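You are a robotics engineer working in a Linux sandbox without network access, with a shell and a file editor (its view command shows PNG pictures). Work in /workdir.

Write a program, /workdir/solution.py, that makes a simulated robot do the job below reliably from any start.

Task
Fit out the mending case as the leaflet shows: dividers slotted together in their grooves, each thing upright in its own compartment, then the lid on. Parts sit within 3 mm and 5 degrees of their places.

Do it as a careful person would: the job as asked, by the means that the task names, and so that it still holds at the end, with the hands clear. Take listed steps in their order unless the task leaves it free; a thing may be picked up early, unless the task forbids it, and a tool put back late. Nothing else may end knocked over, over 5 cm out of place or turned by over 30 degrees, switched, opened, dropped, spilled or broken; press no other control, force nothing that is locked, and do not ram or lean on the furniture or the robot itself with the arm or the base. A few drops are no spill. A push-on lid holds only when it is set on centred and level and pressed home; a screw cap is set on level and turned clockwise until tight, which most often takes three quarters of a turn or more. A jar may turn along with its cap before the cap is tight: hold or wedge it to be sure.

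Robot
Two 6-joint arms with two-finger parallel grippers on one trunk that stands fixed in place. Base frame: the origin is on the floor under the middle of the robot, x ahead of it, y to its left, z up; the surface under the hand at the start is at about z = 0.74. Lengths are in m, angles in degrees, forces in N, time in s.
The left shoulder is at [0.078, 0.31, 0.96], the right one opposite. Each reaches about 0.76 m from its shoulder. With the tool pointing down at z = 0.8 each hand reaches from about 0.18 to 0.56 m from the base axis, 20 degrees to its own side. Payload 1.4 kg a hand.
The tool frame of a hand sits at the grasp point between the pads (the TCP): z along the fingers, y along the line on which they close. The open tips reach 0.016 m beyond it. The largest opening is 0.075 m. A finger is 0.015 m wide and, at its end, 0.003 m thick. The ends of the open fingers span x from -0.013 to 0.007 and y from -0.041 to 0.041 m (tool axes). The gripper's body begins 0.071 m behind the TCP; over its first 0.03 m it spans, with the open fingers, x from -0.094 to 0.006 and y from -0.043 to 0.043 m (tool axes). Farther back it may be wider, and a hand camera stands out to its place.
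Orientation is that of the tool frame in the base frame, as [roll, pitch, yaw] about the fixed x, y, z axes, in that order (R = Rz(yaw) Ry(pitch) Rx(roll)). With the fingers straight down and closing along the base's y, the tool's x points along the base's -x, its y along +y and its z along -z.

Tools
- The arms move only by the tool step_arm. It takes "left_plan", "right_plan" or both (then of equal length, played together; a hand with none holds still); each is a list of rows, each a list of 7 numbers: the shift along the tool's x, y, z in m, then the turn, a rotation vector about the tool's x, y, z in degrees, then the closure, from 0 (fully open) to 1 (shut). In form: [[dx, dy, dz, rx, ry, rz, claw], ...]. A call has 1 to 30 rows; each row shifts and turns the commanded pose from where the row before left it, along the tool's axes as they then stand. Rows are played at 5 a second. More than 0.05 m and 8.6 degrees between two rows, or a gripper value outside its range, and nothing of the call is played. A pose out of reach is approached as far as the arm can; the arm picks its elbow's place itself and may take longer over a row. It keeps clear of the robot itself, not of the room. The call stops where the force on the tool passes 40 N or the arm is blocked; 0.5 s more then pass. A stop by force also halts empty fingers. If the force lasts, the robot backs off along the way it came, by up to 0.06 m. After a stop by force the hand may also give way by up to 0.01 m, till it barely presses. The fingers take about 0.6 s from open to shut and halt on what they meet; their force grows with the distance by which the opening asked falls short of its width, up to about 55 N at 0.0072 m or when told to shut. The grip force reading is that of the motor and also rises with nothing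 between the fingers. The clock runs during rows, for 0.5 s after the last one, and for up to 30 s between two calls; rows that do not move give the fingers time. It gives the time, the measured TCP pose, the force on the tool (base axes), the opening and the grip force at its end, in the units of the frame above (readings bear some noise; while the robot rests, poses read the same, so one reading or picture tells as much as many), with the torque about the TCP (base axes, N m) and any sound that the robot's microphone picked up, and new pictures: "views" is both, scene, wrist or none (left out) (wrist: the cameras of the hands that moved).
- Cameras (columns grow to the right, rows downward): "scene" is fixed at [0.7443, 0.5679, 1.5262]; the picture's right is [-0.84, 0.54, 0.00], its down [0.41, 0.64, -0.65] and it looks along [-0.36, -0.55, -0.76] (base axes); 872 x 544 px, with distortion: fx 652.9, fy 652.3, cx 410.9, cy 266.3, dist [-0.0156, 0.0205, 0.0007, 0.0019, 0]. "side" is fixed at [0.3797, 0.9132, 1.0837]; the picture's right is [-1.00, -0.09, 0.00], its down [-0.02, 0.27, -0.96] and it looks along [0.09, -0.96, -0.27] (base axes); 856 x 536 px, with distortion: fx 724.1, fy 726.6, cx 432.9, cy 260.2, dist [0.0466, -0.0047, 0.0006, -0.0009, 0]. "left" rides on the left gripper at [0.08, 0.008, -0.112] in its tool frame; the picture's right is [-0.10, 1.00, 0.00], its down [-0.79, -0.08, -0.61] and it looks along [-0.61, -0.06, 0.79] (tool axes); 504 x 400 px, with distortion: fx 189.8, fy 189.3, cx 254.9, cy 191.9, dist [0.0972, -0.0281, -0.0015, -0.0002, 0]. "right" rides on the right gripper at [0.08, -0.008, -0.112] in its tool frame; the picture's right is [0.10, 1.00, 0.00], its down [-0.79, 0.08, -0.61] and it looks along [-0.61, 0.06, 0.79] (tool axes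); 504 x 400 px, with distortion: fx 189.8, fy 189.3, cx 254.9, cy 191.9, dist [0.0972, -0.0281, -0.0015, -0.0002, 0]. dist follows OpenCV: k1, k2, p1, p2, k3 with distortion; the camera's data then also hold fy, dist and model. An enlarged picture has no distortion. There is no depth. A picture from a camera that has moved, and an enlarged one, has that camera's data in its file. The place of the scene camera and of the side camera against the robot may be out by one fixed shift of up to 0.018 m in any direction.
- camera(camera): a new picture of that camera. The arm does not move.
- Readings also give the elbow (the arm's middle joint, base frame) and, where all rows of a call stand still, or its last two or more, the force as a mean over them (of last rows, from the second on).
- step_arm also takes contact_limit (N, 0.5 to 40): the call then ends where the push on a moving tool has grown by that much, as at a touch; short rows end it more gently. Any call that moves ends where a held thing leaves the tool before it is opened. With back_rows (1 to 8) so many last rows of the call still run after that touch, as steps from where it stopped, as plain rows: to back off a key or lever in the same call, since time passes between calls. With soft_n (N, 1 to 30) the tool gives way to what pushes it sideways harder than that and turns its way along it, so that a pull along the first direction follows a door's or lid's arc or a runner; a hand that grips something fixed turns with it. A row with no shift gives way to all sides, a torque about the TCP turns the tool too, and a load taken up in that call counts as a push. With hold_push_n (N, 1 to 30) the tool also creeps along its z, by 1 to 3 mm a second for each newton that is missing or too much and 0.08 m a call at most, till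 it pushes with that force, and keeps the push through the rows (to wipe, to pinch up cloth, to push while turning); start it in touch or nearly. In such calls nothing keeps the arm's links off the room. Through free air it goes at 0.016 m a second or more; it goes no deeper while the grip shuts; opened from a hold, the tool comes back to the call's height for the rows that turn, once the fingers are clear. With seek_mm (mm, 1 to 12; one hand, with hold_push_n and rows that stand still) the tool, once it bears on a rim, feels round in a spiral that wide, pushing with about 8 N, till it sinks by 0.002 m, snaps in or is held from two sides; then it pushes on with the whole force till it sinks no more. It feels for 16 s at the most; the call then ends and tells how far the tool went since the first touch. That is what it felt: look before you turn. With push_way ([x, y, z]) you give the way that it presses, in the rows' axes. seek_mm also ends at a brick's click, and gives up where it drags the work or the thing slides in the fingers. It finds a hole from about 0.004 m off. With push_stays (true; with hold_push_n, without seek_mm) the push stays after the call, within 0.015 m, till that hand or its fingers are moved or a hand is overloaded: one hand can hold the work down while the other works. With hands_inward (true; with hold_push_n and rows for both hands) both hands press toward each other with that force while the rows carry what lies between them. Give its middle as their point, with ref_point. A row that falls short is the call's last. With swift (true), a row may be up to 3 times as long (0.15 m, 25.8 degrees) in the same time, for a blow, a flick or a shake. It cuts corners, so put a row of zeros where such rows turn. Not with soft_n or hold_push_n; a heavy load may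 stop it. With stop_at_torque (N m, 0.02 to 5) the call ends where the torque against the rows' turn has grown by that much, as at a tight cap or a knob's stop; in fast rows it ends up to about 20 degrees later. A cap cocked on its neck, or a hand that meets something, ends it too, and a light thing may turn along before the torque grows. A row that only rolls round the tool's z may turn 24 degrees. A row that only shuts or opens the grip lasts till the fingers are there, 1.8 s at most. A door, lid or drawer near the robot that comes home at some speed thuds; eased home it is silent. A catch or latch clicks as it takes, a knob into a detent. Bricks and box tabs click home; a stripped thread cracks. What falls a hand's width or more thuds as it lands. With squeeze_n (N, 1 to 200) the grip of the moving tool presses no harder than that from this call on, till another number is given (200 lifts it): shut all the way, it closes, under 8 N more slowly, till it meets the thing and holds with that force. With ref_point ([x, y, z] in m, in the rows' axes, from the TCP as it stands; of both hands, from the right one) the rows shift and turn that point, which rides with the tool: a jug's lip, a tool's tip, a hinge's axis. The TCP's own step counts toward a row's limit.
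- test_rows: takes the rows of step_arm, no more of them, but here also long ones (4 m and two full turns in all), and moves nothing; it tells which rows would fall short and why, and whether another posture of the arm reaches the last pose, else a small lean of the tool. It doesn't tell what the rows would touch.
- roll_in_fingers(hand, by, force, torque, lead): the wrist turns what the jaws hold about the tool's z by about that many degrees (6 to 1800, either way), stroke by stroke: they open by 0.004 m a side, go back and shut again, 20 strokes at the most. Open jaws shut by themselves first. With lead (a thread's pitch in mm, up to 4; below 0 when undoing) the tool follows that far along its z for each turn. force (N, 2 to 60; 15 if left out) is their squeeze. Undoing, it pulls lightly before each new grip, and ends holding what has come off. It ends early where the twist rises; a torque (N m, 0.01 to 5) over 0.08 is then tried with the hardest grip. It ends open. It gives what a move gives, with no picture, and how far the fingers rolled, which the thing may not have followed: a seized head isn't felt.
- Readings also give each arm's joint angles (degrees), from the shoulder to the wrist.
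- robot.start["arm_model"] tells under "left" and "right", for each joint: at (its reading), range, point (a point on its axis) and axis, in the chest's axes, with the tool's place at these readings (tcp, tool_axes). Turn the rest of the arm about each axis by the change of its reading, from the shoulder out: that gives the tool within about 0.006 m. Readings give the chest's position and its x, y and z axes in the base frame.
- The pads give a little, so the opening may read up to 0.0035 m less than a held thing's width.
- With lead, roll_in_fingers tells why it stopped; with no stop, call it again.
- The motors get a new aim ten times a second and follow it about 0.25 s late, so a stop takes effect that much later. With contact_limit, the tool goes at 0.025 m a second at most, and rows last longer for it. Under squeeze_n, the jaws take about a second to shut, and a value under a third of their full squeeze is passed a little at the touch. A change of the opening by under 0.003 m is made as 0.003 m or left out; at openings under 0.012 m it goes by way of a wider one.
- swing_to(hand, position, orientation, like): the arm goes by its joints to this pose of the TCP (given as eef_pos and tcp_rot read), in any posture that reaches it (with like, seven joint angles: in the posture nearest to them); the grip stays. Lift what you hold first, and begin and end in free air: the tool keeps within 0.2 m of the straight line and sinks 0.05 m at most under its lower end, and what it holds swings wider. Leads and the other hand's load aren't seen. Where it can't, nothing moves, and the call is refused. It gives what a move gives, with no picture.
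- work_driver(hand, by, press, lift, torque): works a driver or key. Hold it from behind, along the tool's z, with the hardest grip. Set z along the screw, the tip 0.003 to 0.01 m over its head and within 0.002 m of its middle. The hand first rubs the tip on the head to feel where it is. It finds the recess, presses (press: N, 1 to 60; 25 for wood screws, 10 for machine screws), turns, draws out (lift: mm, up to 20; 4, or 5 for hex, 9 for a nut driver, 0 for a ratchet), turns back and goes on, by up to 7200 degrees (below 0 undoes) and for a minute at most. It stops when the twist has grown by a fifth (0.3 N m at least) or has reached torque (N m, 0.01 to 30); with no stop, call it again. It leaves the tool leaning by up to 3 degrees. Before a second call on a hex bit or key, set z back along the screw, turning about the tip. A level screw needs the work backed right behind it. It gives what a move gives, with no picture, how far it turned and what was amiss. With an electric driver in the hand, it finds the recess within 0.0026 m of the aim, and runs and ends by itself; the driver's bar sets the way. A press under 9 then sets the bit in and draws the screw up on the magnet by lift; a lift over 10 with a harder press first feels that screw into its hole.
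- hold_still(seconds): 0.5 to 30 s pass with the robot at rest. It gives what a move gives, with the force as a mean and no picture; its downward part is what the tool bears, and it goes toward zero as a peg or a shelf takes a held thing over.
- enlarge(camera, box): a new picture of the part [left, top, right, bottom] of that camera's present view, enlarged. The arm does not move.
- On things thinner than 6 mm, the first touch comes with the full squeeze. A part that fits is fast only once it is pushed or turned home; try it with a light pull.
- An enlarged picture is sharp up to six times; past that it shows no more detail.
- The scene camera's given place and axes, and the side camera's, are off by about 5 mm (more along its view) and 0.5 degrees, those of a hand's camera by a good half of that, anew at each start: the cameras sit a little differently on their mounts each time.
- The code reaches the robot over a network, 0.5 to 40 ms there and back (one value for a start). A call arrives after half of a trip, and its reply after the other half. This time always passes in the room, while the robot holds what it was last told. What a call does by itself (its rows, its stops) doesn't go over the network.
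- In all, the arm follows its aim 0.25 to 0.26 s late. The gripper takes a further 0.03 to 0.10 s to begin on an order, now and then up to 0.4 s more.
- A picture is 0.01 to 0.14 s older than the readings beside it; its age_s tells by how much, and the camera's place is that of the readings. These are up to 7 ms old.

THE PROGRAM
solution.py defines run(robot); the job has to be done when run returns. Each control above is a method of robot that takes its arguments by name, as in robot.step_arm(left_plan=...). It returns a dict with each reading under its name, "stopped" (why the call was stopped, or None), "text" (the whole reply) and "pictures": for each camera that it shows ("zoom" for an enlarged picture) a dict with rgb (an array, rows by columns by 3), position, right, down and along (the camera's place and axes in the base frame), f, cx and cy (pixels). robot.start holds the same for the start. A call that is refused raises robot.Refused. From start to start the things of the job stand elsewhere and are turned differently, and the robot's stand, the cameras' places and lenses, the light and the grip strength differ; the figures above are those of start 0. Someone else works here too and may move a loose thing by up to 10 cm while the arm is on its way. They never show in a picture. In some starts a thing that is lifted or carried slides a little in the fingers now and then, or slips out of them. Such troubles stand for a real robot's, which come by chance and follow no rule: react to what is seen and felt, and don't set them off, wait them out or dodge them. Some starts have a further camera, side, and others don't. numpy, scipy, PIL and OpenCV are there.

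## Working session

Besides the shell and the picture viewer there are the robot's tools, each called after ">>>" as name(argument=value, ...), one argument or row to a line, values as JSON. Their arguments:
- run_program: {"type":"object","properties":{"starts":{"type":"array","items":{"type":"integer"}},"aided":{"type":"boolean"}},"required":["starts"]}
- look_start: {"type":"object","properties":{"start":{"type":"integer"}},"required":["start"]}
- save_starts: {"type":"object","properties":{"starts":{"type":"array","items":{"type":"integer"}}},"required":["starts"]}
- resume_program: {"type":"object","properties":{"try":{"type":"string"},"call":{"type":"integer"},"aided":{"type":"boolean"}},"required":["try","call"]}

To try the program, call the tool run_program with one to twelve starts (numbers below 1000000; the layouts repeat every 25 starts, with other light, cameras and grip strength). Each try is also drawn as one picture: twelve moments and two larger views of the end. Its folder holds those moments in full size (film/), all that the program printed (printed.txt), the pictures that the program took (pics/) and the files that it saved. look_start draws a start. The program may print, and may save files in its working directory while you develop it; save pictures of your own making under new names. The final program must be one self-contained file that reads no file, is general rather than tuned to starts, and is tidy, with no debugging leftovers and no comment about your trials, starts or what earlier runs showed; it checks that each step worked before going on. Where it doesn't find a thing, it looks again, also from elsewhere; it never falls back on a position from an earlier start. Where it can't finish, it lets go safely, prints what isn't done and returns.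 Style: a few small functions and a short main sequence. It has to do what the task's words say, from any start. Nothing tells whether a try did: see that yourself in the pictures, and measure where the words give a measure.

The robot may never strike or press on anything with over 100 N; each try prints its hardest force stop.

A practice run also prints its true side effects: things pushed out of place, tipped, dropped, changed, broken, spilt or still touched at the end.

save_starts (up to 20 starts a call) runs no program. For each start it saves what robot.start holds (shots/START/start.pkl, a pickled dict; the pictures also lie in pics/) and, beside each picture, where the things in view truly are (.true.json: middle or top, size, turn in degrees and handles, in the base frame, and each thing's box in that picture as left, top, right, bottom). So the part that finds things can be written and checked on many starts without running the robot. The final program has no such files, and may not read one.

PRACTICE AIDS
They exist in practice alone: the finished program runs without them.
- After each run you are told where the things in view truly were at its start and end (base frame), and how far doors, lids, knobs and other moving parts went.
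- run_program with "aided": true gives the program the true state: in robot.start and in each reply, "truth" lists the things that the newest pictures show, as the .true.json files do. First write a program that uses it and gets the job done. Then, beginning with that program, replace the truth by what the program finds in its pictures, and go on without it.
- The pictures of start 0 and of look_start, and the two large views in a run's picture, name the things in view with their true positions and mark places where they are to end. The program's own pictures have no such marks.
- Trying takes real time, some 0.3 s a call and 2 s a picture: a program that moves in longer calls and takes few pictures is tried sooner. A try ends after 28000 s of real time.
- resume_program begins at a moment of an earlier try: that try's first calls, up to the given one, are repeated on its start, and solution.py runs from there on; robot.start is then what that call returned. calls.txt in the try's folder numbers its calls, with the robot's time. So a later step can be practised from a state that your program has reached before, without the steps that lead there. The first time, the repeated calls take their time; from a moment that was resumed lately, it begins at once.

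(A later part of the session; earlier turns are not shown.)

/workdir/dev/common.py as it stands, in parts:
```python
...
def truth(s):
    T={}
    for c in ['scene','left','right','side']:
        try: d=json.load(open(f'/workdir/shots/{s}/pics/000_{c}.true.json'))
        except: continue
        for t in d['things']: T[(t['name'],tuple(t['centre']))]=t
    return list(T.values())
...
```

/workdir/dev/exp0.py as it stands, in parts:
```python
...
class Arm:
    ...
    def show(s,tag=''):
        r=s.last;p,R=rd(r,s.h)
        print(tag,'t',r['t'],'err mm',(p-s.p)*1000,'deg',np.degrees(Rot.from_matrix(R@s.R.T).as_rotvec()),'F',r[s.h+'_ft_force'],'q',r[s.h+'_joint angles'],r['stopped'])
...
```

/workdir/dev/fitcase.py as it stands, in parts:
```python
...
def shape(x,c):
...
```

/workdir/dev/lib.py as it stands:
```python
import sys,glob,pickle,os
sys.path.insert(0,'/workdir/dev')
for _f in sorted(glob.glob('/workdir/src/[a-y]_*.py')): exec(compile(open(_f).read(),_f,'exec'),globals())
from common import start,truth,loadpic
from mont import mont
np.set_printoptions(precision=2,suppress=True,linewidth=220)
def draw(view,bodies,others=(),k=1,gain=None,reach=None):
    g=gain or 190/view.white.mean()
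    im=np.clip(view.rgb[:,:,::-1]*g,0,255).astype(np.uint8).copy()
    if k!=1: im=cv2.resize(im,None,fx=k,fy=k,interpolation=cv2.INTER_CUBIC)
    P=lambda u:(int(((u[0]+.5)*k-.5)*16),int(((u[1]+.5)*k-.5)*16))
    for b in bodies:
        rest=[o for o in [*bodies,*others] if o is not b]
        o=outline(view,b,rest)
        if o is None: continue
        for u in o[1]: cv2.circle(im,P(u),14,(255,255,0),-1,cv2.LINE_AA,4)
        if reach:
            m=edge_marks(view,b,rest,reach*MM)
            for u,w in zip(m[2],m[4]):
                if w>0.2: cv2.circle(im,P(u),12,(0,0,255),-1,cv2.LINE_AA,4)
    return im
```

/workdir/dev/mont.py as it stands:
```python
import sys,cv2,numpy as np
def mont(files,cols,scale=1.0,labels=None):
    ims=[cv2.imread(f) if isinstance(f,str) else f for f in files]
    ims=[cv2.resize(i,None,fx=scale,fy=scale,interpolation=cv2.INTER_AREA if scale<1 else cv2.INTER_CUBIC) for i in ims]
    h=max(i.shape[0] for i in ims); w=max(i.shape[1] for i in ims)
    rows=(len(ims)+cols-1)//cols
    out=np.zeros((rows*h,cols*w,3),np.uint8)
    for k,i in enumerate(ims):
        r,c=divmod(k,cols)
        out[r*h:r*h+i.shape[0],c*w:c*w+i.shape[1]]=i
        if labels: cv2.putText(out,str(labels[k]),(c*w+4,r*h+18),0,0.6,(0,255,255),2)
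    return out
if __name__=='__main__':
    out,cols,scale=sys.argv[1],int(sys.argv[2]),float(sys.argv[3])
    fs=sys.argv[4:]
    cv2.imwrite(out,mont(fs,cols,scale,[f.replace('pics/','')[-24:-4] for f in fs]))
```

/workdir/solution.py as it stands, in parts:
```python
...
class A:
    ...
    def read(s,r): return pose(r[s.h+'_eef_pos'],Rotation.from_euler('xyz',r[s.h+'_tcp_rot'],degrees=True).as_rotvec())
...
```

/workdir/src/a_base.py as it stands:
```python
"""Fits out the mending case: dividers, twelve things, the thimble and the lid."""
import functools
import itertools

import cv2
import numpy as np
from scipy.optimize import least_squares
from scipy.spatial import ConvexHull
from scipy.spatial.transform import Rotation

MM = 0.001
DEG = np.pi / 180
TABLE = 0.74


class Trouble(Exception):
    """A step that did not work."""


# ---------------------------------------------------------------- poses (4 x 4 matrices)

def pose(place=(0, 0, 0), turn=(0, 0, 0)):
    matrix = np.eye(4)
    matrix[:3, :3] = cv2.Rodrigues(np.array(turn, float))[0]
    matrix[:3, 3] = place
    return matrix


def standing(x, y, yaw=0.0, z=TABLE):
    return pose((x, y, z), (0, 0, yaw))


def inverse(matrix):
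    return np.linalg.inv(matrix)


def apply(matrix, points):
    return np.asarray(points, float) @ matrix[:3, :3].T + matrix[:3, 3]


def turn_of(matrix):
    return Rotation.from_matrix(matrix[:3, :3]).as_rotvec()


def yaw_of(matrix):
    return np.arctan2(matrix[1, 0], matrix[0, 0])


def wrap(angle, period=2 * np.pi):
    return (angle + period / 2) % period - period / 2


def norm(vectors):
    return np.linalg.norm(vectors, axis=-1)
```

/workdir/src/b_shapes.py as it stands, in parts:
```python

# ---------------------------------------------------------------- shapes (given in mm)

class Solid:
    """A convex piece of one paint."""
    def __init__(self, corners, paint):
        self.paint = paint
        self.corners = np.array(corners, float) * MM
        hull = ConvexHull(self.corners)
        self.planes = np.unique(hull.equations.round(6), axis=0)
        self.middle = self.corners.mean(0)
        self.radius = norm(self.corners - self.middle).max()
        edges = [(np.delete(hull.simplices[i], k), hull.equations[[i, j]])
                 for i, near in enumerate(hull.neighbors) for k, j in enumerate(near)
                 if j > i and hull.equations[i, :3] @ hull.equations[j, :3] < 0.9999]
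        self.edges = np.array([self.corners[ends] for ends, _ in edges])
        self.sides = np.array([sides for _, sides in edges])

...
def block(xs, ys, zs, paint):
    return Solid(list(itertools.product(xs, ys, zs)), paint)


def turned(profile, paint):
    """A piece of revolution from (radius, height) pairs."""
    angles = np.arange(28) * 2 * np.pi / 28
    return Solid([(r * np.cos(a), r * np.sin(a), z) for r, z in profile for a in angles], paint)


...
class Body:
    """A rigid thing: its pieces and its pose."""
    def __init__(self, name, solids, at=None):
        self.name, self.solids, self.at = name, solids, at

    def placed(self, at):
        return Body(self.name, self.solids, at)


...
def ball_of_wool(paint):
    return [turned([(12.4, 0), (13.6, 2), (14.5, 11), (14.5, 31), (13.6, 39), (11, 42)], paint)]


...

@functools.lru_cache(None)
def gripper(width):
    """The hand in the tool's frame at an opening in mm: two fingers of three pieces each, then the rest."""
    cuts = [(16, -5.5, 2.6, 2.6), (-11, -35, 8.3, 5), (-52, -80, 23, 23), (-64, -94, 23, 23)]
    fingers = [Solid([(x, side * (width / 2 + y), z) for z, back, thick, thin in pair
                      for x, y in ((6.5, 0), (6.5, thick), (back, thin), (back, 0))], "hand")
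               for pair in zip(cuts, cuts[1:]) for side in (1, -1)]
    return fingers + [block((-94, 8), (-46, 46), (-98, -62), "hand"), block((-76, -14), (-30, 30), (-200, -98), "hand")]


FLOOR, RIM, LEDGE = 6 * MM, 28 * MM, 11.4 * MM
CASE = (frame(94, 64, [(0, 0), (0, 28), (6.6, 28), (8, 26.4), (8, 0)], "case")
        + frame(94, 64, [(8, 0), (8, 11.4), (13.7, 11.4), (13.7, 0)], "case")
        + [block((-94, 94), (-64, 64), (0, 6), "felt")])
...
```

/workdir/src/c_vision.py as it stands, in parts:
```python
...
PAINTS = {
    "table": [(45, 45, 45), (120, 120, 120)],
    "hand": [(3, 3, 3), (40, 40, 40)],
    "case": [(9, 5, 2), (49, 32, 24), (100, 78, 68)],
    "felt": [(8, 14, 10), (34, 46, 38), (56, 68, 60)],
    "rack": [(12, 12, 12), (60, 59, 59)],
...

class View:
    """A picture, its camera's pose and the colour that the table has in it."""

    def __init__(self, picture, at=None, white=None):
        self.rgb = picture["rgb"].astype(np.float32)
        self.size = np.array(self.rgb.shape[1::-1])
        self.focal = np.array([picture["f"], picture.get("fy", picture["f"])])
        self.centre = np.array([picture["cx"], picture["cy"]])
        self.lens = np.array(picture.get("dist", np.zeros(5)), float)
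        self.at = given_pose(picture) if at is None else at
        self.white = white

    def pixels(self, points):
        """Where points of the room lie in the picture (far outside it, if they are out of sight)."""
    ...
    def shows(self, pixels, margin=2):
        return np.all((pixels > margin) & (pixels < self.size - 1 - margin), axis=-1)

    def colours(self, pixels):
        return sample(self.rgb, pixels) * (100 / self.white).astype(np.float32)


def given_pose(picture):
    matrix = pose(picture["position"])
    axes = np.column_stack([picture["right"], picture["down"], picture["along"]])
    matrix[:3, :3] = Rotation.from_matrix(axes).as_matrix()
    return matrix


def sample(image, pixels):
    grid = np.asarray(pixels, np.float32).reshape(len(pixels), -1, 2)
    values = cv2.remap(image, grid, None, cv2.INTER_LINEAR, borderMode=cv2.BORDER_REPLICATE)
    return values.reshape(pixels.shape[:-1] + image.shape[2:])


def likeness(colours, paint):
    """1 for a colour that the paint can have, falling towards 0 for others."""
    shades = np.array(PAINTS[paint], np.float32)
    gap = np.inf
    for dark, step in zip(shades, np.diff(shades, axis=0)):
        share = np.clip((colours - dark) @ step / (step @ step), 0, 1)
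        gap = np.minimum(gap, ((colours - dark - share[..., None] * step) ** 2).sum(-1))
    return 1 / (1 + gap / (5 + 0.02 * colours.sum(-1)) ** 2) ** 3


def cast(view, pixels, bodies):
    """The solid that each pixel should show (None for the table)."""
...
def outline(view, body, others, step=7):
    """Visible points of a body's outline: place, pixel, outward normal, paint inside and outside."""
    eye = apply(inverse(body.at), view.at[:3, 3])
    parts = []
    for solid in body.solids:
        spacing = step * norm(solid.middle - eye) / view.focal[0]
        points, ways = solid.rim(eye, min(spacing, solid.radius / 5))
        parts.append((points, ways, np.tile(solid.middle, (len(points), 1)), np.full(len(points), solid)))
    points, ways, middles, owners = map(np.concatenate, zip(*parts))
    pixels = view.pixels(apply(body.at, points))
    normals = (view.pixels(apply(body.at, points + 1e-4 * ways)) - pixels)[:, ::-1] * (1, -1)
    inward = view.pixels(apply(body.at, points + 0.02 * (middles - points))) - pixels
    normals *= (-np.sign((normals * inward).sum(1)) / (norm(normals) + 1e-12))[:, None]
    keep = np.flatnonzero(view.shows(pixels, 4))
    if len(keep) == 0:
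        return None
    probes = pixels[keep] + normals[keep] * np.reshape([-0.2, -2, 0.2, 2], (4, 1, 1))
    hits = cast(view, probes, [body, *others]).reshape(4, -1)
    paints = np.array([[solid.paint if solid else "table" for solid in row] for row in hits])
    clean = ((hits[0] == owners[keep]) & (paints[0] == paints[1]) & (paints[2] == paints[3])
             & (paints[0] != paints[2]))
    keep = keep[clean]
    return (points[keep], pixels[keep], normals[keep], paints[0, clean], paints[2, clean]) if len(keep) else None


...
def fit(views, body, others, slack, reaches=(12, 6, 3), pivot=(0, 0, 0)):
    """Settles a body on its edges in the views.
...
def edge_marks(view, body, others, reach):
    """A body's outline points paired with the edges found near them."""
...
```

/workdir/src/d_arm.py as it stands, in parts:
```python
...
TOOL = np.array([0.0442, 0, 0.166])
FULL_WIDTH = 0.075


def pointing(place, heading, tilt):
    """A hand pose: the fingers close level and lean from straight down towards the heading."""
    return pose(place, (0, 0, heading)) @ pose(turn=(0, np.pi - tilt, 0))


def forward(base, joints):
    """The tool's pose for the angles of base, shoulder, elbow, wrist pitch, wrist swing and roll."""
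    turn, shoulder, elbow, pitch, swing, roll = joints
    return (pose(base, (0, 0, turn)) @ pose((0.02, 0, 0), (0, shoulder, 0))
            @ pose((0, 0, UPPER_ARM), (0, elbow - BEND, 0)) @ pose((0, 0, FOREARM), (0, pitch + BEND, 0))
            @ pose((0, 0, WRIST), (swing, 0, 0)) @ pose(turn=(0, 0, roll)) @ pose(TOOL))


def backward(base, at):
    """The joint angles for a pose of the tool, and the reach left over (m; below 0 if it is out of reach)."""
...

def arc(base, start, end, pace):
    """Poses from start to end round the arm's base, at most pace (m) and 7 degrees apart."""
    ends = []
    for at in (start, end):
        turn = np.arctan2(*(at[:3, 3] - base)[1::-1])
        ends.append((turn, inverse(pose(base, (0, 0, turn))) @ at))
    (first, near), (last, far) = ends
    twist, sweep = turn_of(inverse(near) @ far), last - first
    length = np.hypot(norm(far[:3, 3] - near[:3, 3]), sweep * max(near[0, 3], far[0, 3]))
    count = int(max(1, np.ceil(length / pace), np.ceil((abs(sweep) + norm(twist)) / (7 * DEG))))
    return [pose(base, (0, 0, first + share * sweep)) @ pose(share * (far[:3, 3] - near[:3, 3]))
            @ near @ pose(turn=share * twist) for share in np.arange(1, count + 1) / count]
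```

```bash
cd /workdir && python3 - <<'EOF'
s=open('src/b_shapes.py').read()
a=s.index('@functools.lru_cache');b=s.index('FLOOR, RIM, LEDGE')
s=s[:a]+'''@functools.lru_cache(None)
def gripper(width):
    """The hand in the tool's frame at an opening in mm: the fingers from their tips back, then the rest."""
    cuts = [(16, -5, 2.56, 0), (-11, -28.9, 7.4, 0.8), (-48, -67.4, 22.9, 4.6), (-53, -94, 24, 5), (-66, -94, 24, 5)]
    fingers = [Solid([(x, side * (width / 2 + y), z) for z, back, thick, inner in pair
                      for x, y in ((6.5, inner / 4), (6.5, thick), (back, inner + 2), (back, inner))], "hand")
               for pair in zip(cuts, cuts[1:]) for side in (1, -1)]
    return fingers + [block((-94, 8), (-46, 46), (-98, -62), "hand"), block((-76, -14), (-30, 30), (-200, -98), "hand")]


'''+s[b:]
s=s.replace('''    return [turned([(12.4, 0), (13.6, 2), (14.5, 11), (14.5, 31), (13.6, 39), (11, 42)], paint)]''','''    return [turned([(12.4, 0), (13.6, 2), (14.5, 11), (14.5, 31), (13.6, 39), (11, 42)], paint),
            turned([(5, 42), (5, 42.1)], "core")]''')
s=s.replace('''        self.radius = norm(self.corners - self.middle).max()
''','''        self.radius = norm(self.corners - self.middle).max()
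        self.top = self.corners[:, 2].max()
''')
open('src/b_shapes.py','w').write(s)

s=open('src/c_vision.py').read()
s=s.replace('''    def __init__(self, picture, at=None, white=None):
        self.rgb = picture["rgb"].astype(np.float32)
''','''    def __init__(self, picture, at=None, white=None, hand=None):
        self.rgb = picture["rgb"].astype(np.float32)
''').replace('''        self.white = white

''','''        self.white, self.hand = white, hand

    @functools.cached_property
    def tones(self):
        """The picture in percent of the colour that the table has round each pixel."""
        small = cv2.resize(self.rgb, None, fx=0.25, fy=0.25, interpolation=cv2.INTER_AREA) / self.white
        light = small.mean(2, keepdims=True)
        plain = (np.ptp(small, axis=2, keepdims=True) < 0.1 * light) & (light > 0.5)
        level = np.ones_like(light)
        for spread, band in ((8, 0.6), (4, 0.2), (4, 0.1)):
            weight = plain * np.exp(-((light / level - 1) / band) ** 2)
            sums = cv2.GaussianBlur(np.dstack([small * weight, weight]), (0, 0), spread)
            local = (sums[..., :3] + 0.02) / (sums[..., 3:] + 0.02)
            level = local.mean(2, keepdims=True)
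        return (100 * self.rgb / cv2.resize(local * self.white, tuple(self.size))).astype(np.float32)

''').replace('''        return sample(self.rgb, pixels) * (100 / self.white).astype(np.float32)
''','''        return sample(self.tones, pixels)

    def uncovered(self, bodies):
        """A picture that is 1 where neither the hand nor one of the bodies should show."""
        mask = np.ones(self.rgb.shape[:2], np.uint8)
        for body in [self.hand, *bodies]:
            for solid in body.solids:
                ends = apply(body.at, solid.edges)
                points = np.concatenate([ends[:, 0], ends[:, 1], ends.mean(1)])
                points = points[apply(inverse(self.at), points)[:, 2] > 0.01]
                if len(points) > 2:
                    cv2.fillConvexPoly(mask, cv2.convexHull(self.pixels(points).round().astype(np.int32)), 0)
        return cv2.erode(mask, np.ones((5, 5))).astype(np.float32)


def table_colour(views):
    """The table's colour in one camera: that of the many plain, light pixels that look down on it."""
    spots = np.mgrid[0.35:0.65:0.01, -0.3:0.4:0.01, TABLE:1].reshape(3, -1).T
    colours = []
    for view in views:
        pixels = view.pixels(spots)
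        colours.append(sample(view.rgb, pixels[:, None])[view.shows(pixels), 0])
    colours = np.concatenate(colours)
    light = colours.mean(1)
    plain = (np.ptp(colours, axis=1) < 0.25 * light) & (light >= np.percentile(light, 50))
    clean = plain & (colours.max(1) < 250)
    tint = np.median(colours[clean if clean.sum() > 50 else plain], axis=0)
    return tint * np.median(light[plain]) / tint.mean()
''')
s=s.replace('''def likeness(colours, paint):
    """1 for a colour that the paint can have, falling towards 0 for others."""
    shades = np.array(PAINTS[paint], np.float32)
''','''def likeness(colours, paint, lit=False):
    """1 for a colour that the paint can have (lit: on a top face), falling towards 0 for others."""
    shades = np.array(PAINTS[paint], np.float32)
    if lit:
        shades = np.array(TOPS.get(paint, shades[-2:]), np.float32)
''')
s=s.replace('''}


class View''','''}
TOPS = {"white": [(113, 110, 106), (140, 136, 130)], "table": [(75, 75, 75), (110, 110, 110)],
        "gold": PAINTS["gold"][1:]}


class View''')
s=s.replace("hits = cast(view, probes, [body, *others])","hits = cast(view, probes, [body, *others, *([view.hand] if view.hand else [])])")
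s+='''

CELL = 3 * MM
GRID = np.moveaxis(np.mgrid[0.15:0.85:CELL, -0.55:0.65:CELL], 0, -1)


def chart(views, masks, paint, height):
    """From above, on GRID: how much each spot at a height over the table looks like a lit paint."""
    points = np.dstack([GRID, np.full(GRID.shape[:2], TABLE + height)])
    total, weights = np.zeros((2, *GRID.shape[:2]))
    for view, mask in zip(views, masks):
        pixels = view.pixels(points)
        weight = sample(mask, pixels) * view.shows(pixels) * (0.3 / norm(points - view.at[:3, 3])) ** 3
        seen = weight > 0
        if seen.any():
            total[seen] += weight[seen] * likeness(view.colours(pixels)[seen], paint, lit=True)
        weights += weight
    return total / (weights + 0.1)


def stencils(solids, yaw):
    """For each paint and height among the solids' tops: +1 spread over these tops, -1 round them."""
    half = int(max(norm(solid.corners[:, :2]).max() for solid in solids) / CELL) + 6
    tops = {}
    for solid in solids:
        face = solid.corners[solid.corners[:, 2] > solid.top - 4 * MM]
        corners = apply(standing(0, 0, yaw), face)[:, 1::-1] / CELL + half
        fine = tops.setdefault((solid.paint, round(solid.top, 4)), np.zeros((8 * half + 4,) * 2, np.uint8))
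        cv2.fillConvexPoly(fine, cv2.convexHull((4 * corners + 1.5).round().astype(np.int32)), 255)
    tops = {key: cv2.resize(fine, None, fx=0.25, fy=0.25, interpolation=cv2.INTER_AREA) / 255 for key, fine in tops.items()}
    area = sum(np.sqrt(top.sum()) for top in tops.values())
    result = {}
    for (paint, height), top in tops.items():
        same = np.max([other for key, other in tops.items() if key[0] == paint], axis=0)
        ring = cv2.dilate(same, np.ones((11, 11))) - cv2.dilate(same, np.ones((3, 3)))
        result[paint, height] = (top / top.sum() - 0.8 * ring / ring.sum()) * np.sqrt(top.sum()) / area
    return result


def sightings(views, solids, others, count):
    """The places on the table that look most like the solids from above, each with its score."""
    masks = [view.uncovered(others) for view in views]
    charts = {key: chart(views, masks, *key) for key in stencils(solids, 0)}
    yaws = np.arange(-90, 90, 5) * DEG if max(solid.radius for solid in solids) > 50 * MM else [0.0]
    scores = np.array([sum(cv2.filter2D(charts[key], -1, stencil, borderType=cv2.BORDER_CONSTANT)
                           for key, stencil in stencils(solids, yaw).items()) for yaw in yaws])
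    found = []
    for _ in range(count):
        turn, *cell = np.unravel_index(scores.argmax(), scores.shape)
        found.append((standing(*GRID[tuple(cell)], yaws[turn]), scores.max()))
        scores[:, norm(GRID - GRID[tuple(cell)]) < 25 * MM] = -1
    return found
'''
open('src/c_vision.py','w').write(s)
EOF
cat > dev/t_cal.py <<'EOF'
from lib import *
from col2 import bodies
import time
BASE={'left':np.array([0.06,0.3,0.96]),'right':np.array([0.06,-0.3,0.96])}
def rd(r,h): return pose(r[h+'_eef_pos'],Rotation.from_euler('xyz',r[h+'_tcp_rot'],degrees=True).as_rotvec())
def load(s):
    L=pickle.load(open(f'runs/010_start{s}/log.pkl','rb'));st=L[0][2];V={}
    for h in BASE:
        mount=inverse(rd(st,h))@given_pose(st['pictures'][h]);V[h]=[]
        for n,kw,r in L[1:]:
            if h in r['pictures']:
                v=View(r['pictures'][h]);v.read=v.at@inverse(mount);v.hand=Body('hand',gripper(75),v.read);v.h=h;V[h].append(v)
        w=table_colour(V[h])
        for v in V[h]: v.white=w;v.mount=mount
    return st,V
if __name__=='__main__':
  ims=[]
  for s in(0,2,10,12,19,21):
    st,V=load(s);c=[t for t in truth(s) if t['name']=='mending case'][0]
    for h,k in(('left',2),('right',1)):
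        t=time.time();v=V[h][k];S=sightings([v],CASE,[],2);t=time.time()-t
        print(s,h,v.white,c['centre'][:2],c['yaw'],[(a[:2,3].round(3).tolist(),round(yaw_of(a)/DEG),round(sc,2)) for a,sc in S],'%.1f'%t)
    ims+=[np.clip(v.tones[:270,:,::-1]*1.8,0,255).astype(np.uint8) for v in(V['left'][0],V['left'][3],V['right'][2])]
  cv2.imwrite('view/m.png',mont(ims,3))
EOF
dev/py dev/t_cal.py
```

```text
0 left [196.26 188.88 199.15] [0.512, 0.07] -91.0 [([0.531, 0.056], -90, np.float64(0.48)), ([0.531, 0.083], -90, np.float64(0.33))] 0.7
0 right [163.68 161.27 156.45] [0.512, 0.07] -91.0 [([0.51, 0.059], -90, np.float64(0.26)), ([0.51, 0.032], -90, np.float64(0.23))] 0.6
2 left [175.19 168.43 158.41] [0.574, 0.173] 93.0 [([0.582, 0.155], -85, np.float64(0.43)), ([0.609, 0.155], -85, np.float64(0.29))] 0.6
2 right [151.49 147.81 138.65] [0.574, 0.173] 93.0 [([0.573, 0.164], -90, np.float64(0.16)), ([0.573, 0.137], -90, np.float64(0.15))] 0.5
10 left [200.51 194.95 186.55] [0.645, 0.175] -90.0 [([0.642, 0.164], 85, np.float64(0.38)), ([0.669, 0.164], 85, np.float64(0.31))] 0.6
10 right [151.67 152.03 151.51] [0.645, 0.175] -90.0 [([0.624, 0.161], -90, np.float64(0.2)), ([0.615, 0.137], -90, np.float64(0.19))] 0.6
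12 left [222.57 221.36 206.26] [0.56, 0.13] -92.0 [([0.549, 0.143], 85, np.float64(0.41)), ([0.552, 0.179], 85, np.float64(0.28))] 0.6
12 right [198.54 205.84 202.47] [0.56, 0.13] -92.0 [([0.612, 0.167], 80, np.float64(0.29)), ([0.606, 0.14], 80, np.float64(0.27))] 0.6
19 left [195.36 194.98 192.53] [0.651, 0.034] -87.0 [([0.648, 0.035], -85, np.float64(0.29)), ([0.675, 0.038], -85, np.float64(0.21))] 0.6
19 right [176.98 168.75 161.56] [0.651, 0.034] -87.0 [([0.624, 0.032], -85, np.float64(0.33)), ([0.645, 0.047], -85, np.float64(0.23))] 0.6
21 left [208.57 215.36 217.07] [0.565, 0.09] -8.0 [([0.558, 0.101], -10, np.float64(0.41)), ([0.534, 0.11], -5, np.float64(0.32))] 0.5
21 right [176.42 179.8  182.42] [0.565, 0.09] -8.0 [([0.63, 0.146], -10, np.float64(0.3)), ([0.657, 0.14], -10, np.float64(0.24))] 0.5
```

View /workdir/view/m.png

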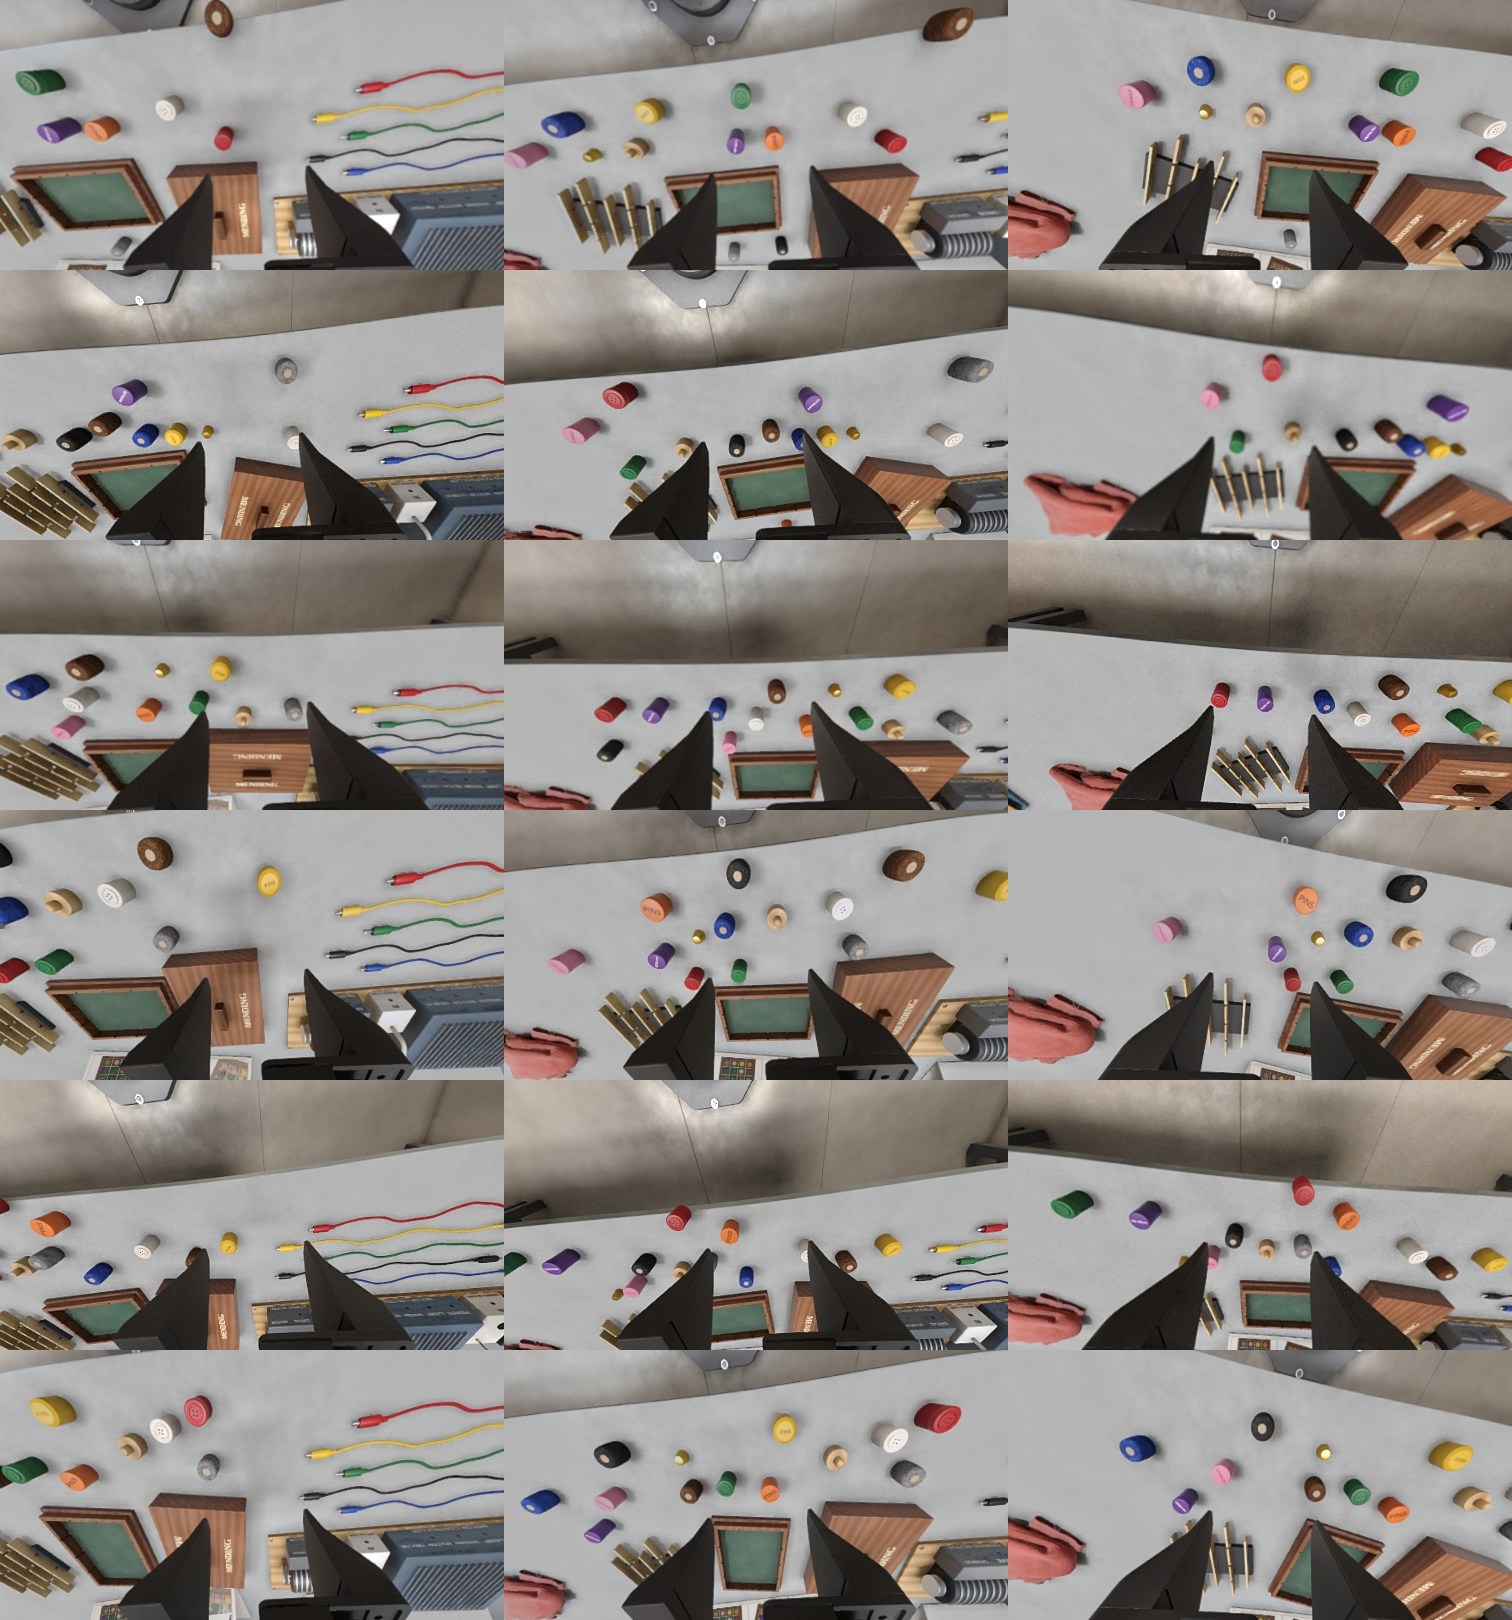

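```bash
cd /workdir && python3 - <<'EOF'
s=open('src/d_arm.py').read()
a=s.index('def arc(')
s=s[:a]+'''def arc(base, start, end, pace):
    """Poses from start to end round the arm's base, at most pace (m) and 7 degrees apart, easing out."""
    ends = []
    for at in (start, end):
        turn = bearing(base, at[:3, 3])
        ends.append((turn, inverse(pose(base, (0, 0, turn))) @ at))
    (first, near), (last, far) = ends
    twist, sweep = turn_of(inverse(near) @ far), last - first
    length = np.hypot(norm(far[:3, 3] - near[:3, 3]), sweep * max(near[0, 3], far[0, 3]))
    count = int(max(1, np.ceil(length / pace), np.ceil((abs(sweep) + norm(twist)) / (7 * DEG))))
    shares = np.append(np.arange(1, count), count - np.array([0.4, 0.12, 0])) / count
    return [pose(base, (0, 0, first + share * sweep)) @ pose(share * (far[:3, 3] - near[:3, 3]))
            @ near @ pose(turn=share * twist) for share in shares]


def bearing(origin, place):
    return np.arctan2(place[1] - origin[1], place[0] - origin[0])


def raised(at, height):
    return pose((0, 0, height)) @ at


class Arm:
    """One arm with its hand and camera. Goals are true poses: the readings' errors are allowed for."""

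    def __init__(self, robot, name):
        self.robot, self.name = robot, name
        self.side = 1 if name == "left" else -1
        self.base = np.array(robot.start["chest position"]) + (0.06, 0.3 * self.side, 0)
        self.rest = pointing((0.22, 0.45 * self.side, 0.93), 0.7 * self.side, 0)
        self.offsets = np.zeros(6)  # true joint angles less read ones
        self.lag = np.zeros(6)  # commanded joint angles less read ones, in free air
        self.way = np.zeros(6)  # the way that each joint was last driven
        self.note(robot.start)
        self.aim, self.closure = self.read, 0.0
        self.mount = self.eye = inverse(self.read) @ given_pose(robot.start["pictures"][name])
        self.white = self.load = None

    def note(self, reply):
        turn = Rotation.from_euler("xyz", reply[f"{self.name}_tcp_rot"], degrees=True).as_rotvec()
        self.read = pose(reply[f"{self.name}_eef_pos"], turn)
        self.width = reply[f"{self.name}_gripper_width"]

    def joints(self, at):
        return backward(self.base, at)[0]

    @property
    def at(self):
        return forward(self.base, self.joints(self.read) + self.offsets)

    def spare(self, goal):
        """The reach left over at a goal."""
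        joints, spare = backward(self.base, goal)
        return spare if spare < 0 else backward(self.base, forward(self.base, joints - self.offsets))[1]

    def drawn_in(self, goal):
        """The goal, brought nearer to the arm's base as far as is needed to reach it."""
        for _ in range(40):
            if self.spare(goal) > 3 * MM:
                break
            goal = pose((self.base - goal[:3, 3]) * (0.01, 0.01, 0)) @ goal
        return goal

    def play(self, aims, **options):
        """Commands the aims one after the other; gives the reason if the robot stopped short."""
        for first in range(0, len(aims), 30):
            rows = []
            for aim in aims[first:first + 30]:
                step, self.aim = inverse(self.aim) @ aim, aim
                rows.append([*step[:3, 3].tolist(), *(turn_of(step) / DEG).tolist(), float(self.closure)])
            reply = self.robot.step_arm(**{f"{self.name}_plan": rows}, **options)
            self.note(reply)
            if reply["stopped"] or "out of reach" in reply["text"]:
                self.aim, self.lag, self.way = self.read, np.zeros(6), np.zeros(6)
                return reply["stopped"] or "out of reach"
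        return None

    def move(self, *goals, pace=0.04, touching=False):
        """Goes through the goals, leading each joint by as much as its friction holds it back."""
        aims, before = [self.aim], self.joints(self.read)
        for goal in goals:
            want = self.joints(goal) - self.offsets
            way = np.where(np.abs(want - before) > 0.06 * DEG, np.sign(want - before), self.way)
            self.lag, self.way, before = self.lag + (way - self.way) * STICTION, way, want
            aims += arc(self.base, aims[-1], forward(self.base, want + self.lag), pace)
        stopped = self.play(aims[1:])
        if stopped:
            raise Trouble(f"the {self.name} arm was stopped: {stopped}")
        if not touching:
            self.lag = np.clip(self.joints(self.aim) - self.joints(self.read), -2 * DEG, 2 * DEG)

    def settle(self, goal, within=0.6 * MM, tries=4):
        """Goes to a goal near by and corrects what it misses it by."""
        for _ in range(tries):
            if distance(self.at, goal) < within:
                break
            self.move(goal, pace=0.01)

    def grip(self, width, squeeze=200):
        self.closure = np.clip(1 - width / FULL_WIDTH, 0, 1)
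        self.play([self.aim] * 2, squeeze_n=squeeze)

    def park(self):
        if distance(self.at, self.rest) > 0.05:
            self.move(self.drawn_in(raised(self.at, max(0.0, TABLE + 0.15 - self.at[2, 3]))), self.rest)
            angles = Rotation.from_matrix(self.rest[:3, :3]).as_euler("xyz", degrees=True)
            self.note(self.robot.swing_to(hand=self.name, position=self.rest[:3, 3].tolist(), orientation=angles.tolist()))
            self.aim, self.lag, self.way = self.rest, np.zeros(6), np.zeros(6)

    def look(self):
        picture = self.robot.camera(camera=self.name)["pictures"][self.name]
        self.read = given_pose(picture) @ inverse(self.mount)
        view = View(picture, self.joints(self.read), gripper(round(self.width / MM)), self.white)
        return self.orient(view)

    def orient(self, view):
        """Gives a view of this arm's camera the pose that the calibration holds to be true."""
        view.hand.at = forward(self.base, view.joints + self.offsets)
        view.at = view.hand.at @ self.eye
        return view
'''
s=s.replace("FULL_WIDTH = 0.075\n","FULL_WIDTH = 0.075\nSTICTION = np.array([0.1, 0.3, 0.25, 0.1, 0.12, 0.1]) * DEG\n")
open('src/d_arm.py','w').write(s)

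s=open('src/a_base.py').read()
s=s.replace('''# ---------------------------------------------------------------- shapes''','''XX''') if False else s
s=s.rstrip()+'''


def distance(one, other):
    """How far two poses are apart; a degree counts as a millimetre."""
    gap = inverse(one) @ other
    return np.hypot(norm(gap[:3, 3]), norm(turn_of(gap)) * MM / DEG)
'''
open('src/a_base.py','w').write(s)

s=open('src/c_vision.py').read()
s=s.replace('''    """A picture, its camera's pose and the colour that the table has in it."""

    def __init__(self, picture, at=None, white=None, hand=None):
''','''    """A hand camera's picture, with the arm's read joint angles, the hand's shape and the table's colour."""

    def __init__(self, picture, joints=None, hand=None, white=None):
''').replace('''        self.at = given_pose(picture) if at is None else at
        self.white, self.hand = white, hand
''','''        self.at, self.joints, self.white = given_pose(picture), joints, white
        self.hand = Body("hand", hand) if hand else None
''')
s=s.replace("hits = cast(view, probes, [body, *others, *([view.hand] if view.hand else [])])","hits = cast(view, probes, [body, *others, *([view.hand] if view.hand and body.name != 'hand' else [])])")
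open('src/c_vision.py','w').write(s)
EOF
cat > src/e_room.py <<'EOF'


# ---------------------------------------------------------------- what stands where

class Room:
    """The arms, and what is known to stand where."""

    def __init__(self, robot):
        self.left, self.right = self.arms = Arm(robot, "left"), Arm(robot, "right")
        self.loose = {}  # on the table, by name
        self.stowed = {}  # in the case, by name, with poses in the case's frame

    @property
    def case(self):
        return self.loose["case"]

    def bodies(self, *but):
        stowed = [body.placed(self.case.at @ body.at) for body in self.stowed.values()]
        return [body for body in [*self.loose.values(), *stowed] if body.name not in but]

    def take(self, arm):
        """Gets the other arm out of this one's way."""
        for other in self.arms:
            if other is not arm:
                other.park()
        return arm


def viewpoint(arm, target, swerve, tilt, span):
    """A pose within reach that shows the target ahead of the fingers, as nearly as can be the one asked."""
    ways = itertools.product((1, 0.7, 0.4), np.arange(0, 40, 5), np.arange(0, 0.25, 0.03))
    for share, steeper, farther in sorted(ways, key=lambda way: way[1] / 5 + way[2] / 0.03 - way[0] * 8):
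        at = pointing((0, 0, 0), bearing(arm.base, target) + share * swerve * DEG, (tilt + steeper) * DEG)
        sight = arm.eye[:3, 3] + (span + farther) * np.array([-0.26, 0, 0.97])
        at[:3, 3] = target - apply(at, sight)
        if arm.spare(at) > 0.01 and at[2, 3] > TABLE + 0.11:
            return at
    raise Trouble("there is no place to look from")


def sight_case(view, guess):
    """The case as one view of an uncalibrated arm shows it, or None."""
    for start in (guess, None):
        if start is None:
            start = sightings([view], CASE, [], 1)[0][0]
            if guess is not None:
                start = start @ pose(turn=(0, 0, np.pi * round(yaw_of(inverse(guess) @ start) / np.pi)))
        case, found = fit([view], Body("case", CASE, start), [], (20, 20, 12, 4, 4, 5), (25, 15, 8, 4, 3))
        if found > 0.6:
            return case
    return None


def adjust(room, shots):
    """Finds the joint offsets and the case's place that explain all the pictures of the case."""
    start = room.case.at
    spread = np.concatenate([np.tile([1, 1, 1, 2, 3, 3], 2) * DEG, [0.1, 0.1, 1]])

    def misses(change):
        room.left.offsets, room.right.offsets, shift = np.split(change * spread, [6, 12])
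        room.case.at = start @ standing(*shift, z=0)
        each = [((arm.orient(view).pixels(apply(room.case.at, points)) - seen) * normals).sum(1) * (weight > 0.3)
                for arm, (view, points, seen, normals, weight, _) in shots]
        return np.concatenate([*each, change])

    known = np.concatenate([room.left.offsets, room.right.offsets, np.zeros(3)]) / spread
    misses(least_squares(misses, least_squares(misses, known).x, loss="soft_l1", f_scale=0.5).x)


def find_eye(arm, views):
    """Finds where the camera sits on the hand, from the outline of the fingers."""
    for view in views:
        view.at = arm.eye
    fingers = Body("hand", gripper(round(arm.width / MM))[:4], np.eye(4))
    fingers, _ = fit(views, fingers, [], (3, 3, 3, 0.15, 0.15, 0.15), (8, 4, 2), pivot=arm.eye[:3, 3])
    arm.eye = inverse(fingers.at) @ arm.eye
    for view in views:
        arm.orient(view)


def calibrate(room):
    """Each arm looks over its half of the table, then at the case from several sides. Gives all the views."""
    views, shots = [], []
    for arm in room.arms:
        room.take(arm)
        own = []
        for x, y, tilt in ((0.37, 0.36, 0), (0.52, 0.28, 20), (0.35, 0.1, 0), (0.46, 0.09, 18)):
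            arm.move(arm.drawn_in(pointing((x, y * arm.side + 0.05, 0.95), 0, tilt * DEG)))
            own.append(arm.look())
        arm.white = table_colour(own)
        for view in own:
            view.white = arm.white
        find_eye(arm, own)
        if "case" not in room.loose:
            room.loose["case"] = Body("case", CASE, sightings(own[1:], CASE, [], 1)[0][0])
        count = len(shots)
        for swerve, tilt, span in ((0, 0, 0.24), (-45, 10, 0.25), (0, 35, 0.38), (45, 10, 0.25), (20, 25, 0.2)):
            arm.move(viewpoint(arm, room.case.at[:3, 3], swerve, tilt, span))
            own.append(arm.look())
            case = sight_case(own[-1], room.case.at)
            if case:
                shots.append((arm, edge_marks(own[-1], case, [], 3 * MM)))
                adjust(room, shots)
        if len(shots) < count + 3:
            raise Trouble("the case was not found")
        views += [(arm, view) for view in own]
    return [arm.orient(view) for arm, view in views]
EOF
cat > dev/wrap.py <<'EOF'
# development wrappers: logging and replay
import pickle,time,numpy as np
class Log:
    def __init__(s,robot): s._r=robot; s.start=robot.start; s.Refused=robot.Refused; s.log=[]; s._add('start',{},robot.start); s.t0=time.time()
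    def _add(s,name,kw,r):
        s.log.append((name,kw,dict(r)))
        if 'truth' in r and r['truth']: s.truth=r['truth']
    def __getattr__(s,name):
        def f(**kw):
            r=getattr(s._r,name)(**kw); s._add(name,kw,r); return r
        return f
    def save(s):
        import cv2
        out=[]
        for n,kw,r in s.log:
            r=dict(r);r['pictures']={c:{k:v for k,v in p.items() if k!='rgb'} for c,p in r.get('pictures',{}).items()};out.append((n,kw,r))
        pickle.dump(out,open('log.pkl','wb'))
def loadlog(d):
    import glob,cv2,os
    L=pickle.load(open(d+'/log.pkl','rb'));F={}
    for f in sorted(glob.glob(d+'/pics/*.png')): F.setdefault(os.path.basename(f)[:-4].split('_',1)[1],[]).append(f)
    for k in F: F[k].sort(key=lambda f:int(os.path.basename(f).split('_')[0]))
    for n,kw,r in L:
        for c,p in r['pictures'].items(): p['file']=F[c].pop(0)
    return L
def filled(r):
    import cv2
    r=dict(r);r['pictures']={c:dict(p,rgb=cv2.imread(p['file'])[:,:,::-1].copy()) for c,p in r['pictures'].items()};return r
class End(BaseException): pass
class Replay:
    """Plays back a log; skips logged moves that the program does not make."""
    Refused=RuntimeError
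    def __init__(s,d,stop=10**9): s.log=loadlog(d);s.start=filled(s.log[0][2]);s.i=0;s.stop=stop;s.truth=s.start.get('truth')
    def __getattr__(s,name):
        def f(**kw):
            if name not in('camera','enlarge') and s.i+1<len(s.log) and s.log[s.i+1][0] in('camera','enlarge'):
                return [r for n,k,r in s.log[:s.i+1] if 't' in r][-1]
            while True:
                s.i+=1
                if s.i>=min(len(s.log),s.stop): raise End()
                if name not in('camera','enlarge') or s.log[s.i][0]==name: break
            r=filled(s.log[s.i][2])
            if r.get('truth'): s.truth=r['truth']
            return r
        return f
EOF
cat > solution.py <<'EOF'
import sys,os,time
sys.path.insert(0,'/workdir/dev')
from lib import *
from wrap import Log
def run(robot):
    robot=Log(robot)
    try:
        room=Room(robot);t=time.process_time()
        views=calibrate(room)
        print('cpu %.1f'%(time.process_time()-t),room.case.at[:2,3]*1000,yaw_of(room.case.at)/DEG)
        for a in room.arms: print(a.offsets/DEG,(a.eye-a.mount)[:3,3]*1000)
        rng=np.random.default_rng(1);rec=[]
        for a in room.arms[::-1]:
            room.take(a)
            for i in range(6):
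                g=pointing((rng.uniform(.36,.48),rng.uniform(-.05,.1),0.84),rng.uniform(-.6,.1)*a.side,rng.uniform(15,35)*DEG);E=[]
                a.move(raised(g,0.05),raised(g,0.015));E.append((a.at-raised(g,0.015))[:3,3])
                g=pose(np.append(rng.normal(size=2)*1.5*MM,0))@g
                for k in range(3): a.move(g,pace=.01);E.append((a.at-g)[:3,3])
                g=raised(g,-0.008);a.move(g,pace=.01);E.append((a.at-g)[:3,3])
                rec.append(E)
        np.save('servo.npy',rec)
    finally: robot.save()
EOF
dev/py - <<'EOF'
from lib import *
from wrap import *
from t_cal import rd
# offline: feed the logged pictures of run 010 to the calibration pieces
class R: pass
for s in(0,21):
    L=pickle.load(open(f'runs/010_start{s}/log.pkl','rb'));r=R();r.start=L[0][2];room=Room(r);shots=[]
    import time;t=time.time()
    for arm,n in zip(room.arms,(4,3)):
        own=[]
        for _,kw,rep in L[1:]:
            if arm.name in rep['pictures']:
                r.camera=lambda camera:rep;own.append(arm.look())
        arm.white=table_colour(own[:n])
        for v in own: v.white=arm.white
        find_eye(arm,own[:n])
        if 'case' not in room.loose: room.loose['case']=Body('case',CASE,sightings(own[1:n],CASE,[],1)[0][0])
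        for v in own[n:]:
            arm.orient(v);c=sight_case(v,room.case.at)
            if c: e=distance(c.at,room.case.at);shots.append((arm,edge_marks(v,c,[],3*MM)));adjust(room,shots)
            print(c and '%.1f'%(e*1000),arm.offsets/DEG,room.case.at[:2,3]*1000,'%.1f'%(time.time()-t))
        print((arm.eye-arm.mount)[:3,3]*1000)
    for arm,m in shots:
        c,f=fit([m[0]],room.case,[],(3,3,1.5,.3,.3,1),(4,3));d=inverse(room.case.at)@c.at;print('%.2f'%f,d[:3,3]*1000,turn_of(d)/DEG)
EOF
```

```text
12.9 [-0.01  0.11  0.16  2.69 -1.11  0.24] [503.23  73.42] 0.9
2.3 [-0.    1.27 -2.06  4.31 -1.28 -0.29] [503.66  73.2 ] 1.1
2.8 [ 0.01 -1.16  2.49  1.34 -0.24  0.9 ] [499.16  69.07] 1.2
8.5 [ 0.   -0.46  1.23  1.81  0.02  0.96] [500.99  66.75] 1.4
1.8 [-0.   -0.29  0.93  2.12 -0.09  0.93] [500.65  67.73] 1.6
[ 2.85 -1.54 -0.16]
12.9 [ 0.49  0.09  0.12 -0.68 -2.11 -2.76] [507.51  81.25] 1.9
2.4 [ 0.32 -0.33  0.29  0.5  -1.84 -2.03] [504.35  75.06] 2.2
2.9 [ 0.28 -1.01  1.71 -0.47 -1.85 -1.7 ] [503.91  74.56] 2.5
9.7 [ 0.39  0.77 -1.77  1.32 -2.05 -1.94] [505.77  78.39] 2.7
1.9 [ 0.45  0.76 -1.74  1.31 -1.99 -1.96] [505.66  78.22] 3.1
[-1.32  0.06 -0.73]
0.93 [-1.21  0.45  0.28] [-0.14 -0.14 -0.08]
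0.95 [ 0.86 -0.2   0.17] [ 0.01 -0.05 -0.12]
0.76 [ 0.75 -0.25  0.06] [ 0.04 -0.19 -0.24]
0.84 [-0.28  1.3  -0.54] [ 0.03 -0.1   0.12]
0.93 [-0.32 -0.07  0.23] [ 0.08 -0.18  0.05]
0.97 [-0.88 -0.33  1.02] [-0.27 -0.08 -0.16]
0.96 [0.37 0.44 0.75] [-0.11  0.01 -0.29]
0.89 [-0.44 -1.83  1.64] [-0.54 -0.07  0.07]
0.78 [ 0.93  1.98 -1.32] [-0.27 -0.12 -0.25]
0.96 [0.77 0.   0.43] [-0.14 -0.02 -0.18]
10.0 [ 0.   -0.06 -0.14 -1.99  0.35 -0.13] [576.26  88.17] 0.8
2.3 [ 0.   -3.56  6.09 -4.51  0.66 -0.48] [564.61  90.56] 1.0
4.6 [ 0.   -1.77  2.73 -2.95  1.54  1.87] [567.62  86.43] 1.1
10.0 [-0.    0.28 -1.14 -1.06  1.43  1.91] [573.39  84.85] 1.3
1.4 [ 0.    0.14 -0.91 -1.29  1.46  1.94] [573.74  84.38] 1.4
[-1.12 -0.43 -3.3 ]
24.1 [-0.91  0.3   0.16  2.44  2.25 -4.02] [568.19  71.68] 1.8
3.1 [-1.43  0.64 -0.48  2.69  1.11 -4.9 ] [568.82  71.99] 2.0
2.1 [-1.54  0.62 -0.65  3.22  1.19 -5.05] [567.92  69.7 ] 2.2
2.7 [-1.48  0.78 -0.98  3.34  1.25 -5.02] [568.2   70.56] 2.5
3.9 [-1.55  1.09 -1.51  3.93  1.33 -5.07] [567.34  68.05] 2.8
[-4.53  1.4   3.71]
0.82 [1.06 0.44 1.5 ] [-0.02 -0.03 -0.31]
0.95 [-0.58 -1.13  1.34] [-0.06  0.04 -0.35]
0.87 [-0.47  0.82  0.78] [-0.22 -0.04 -0.34]
0.96 [ 0.57 -0.15 -0.61] [-0.05 -0.   -0.17]
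0.85 [-1.7  -0.41  0.17] [-0.01  0.27 -0.37]
0.92 [ 0.79  0.24 -0.37] [-0.03  0.25  0.24]
0.87 [-1.19 -0.41  0.51] [0.22 0.15 0.32]
0.89 [-0.08  0.77  0.28] [-0.11  0.16  0.13]
0.81 [-0.16  1.8  -1.07] [-0.05  0.21  0.05]
0.89 [ 0.36 -1.38  1.75] [-0.11  0.11  0.35]
```

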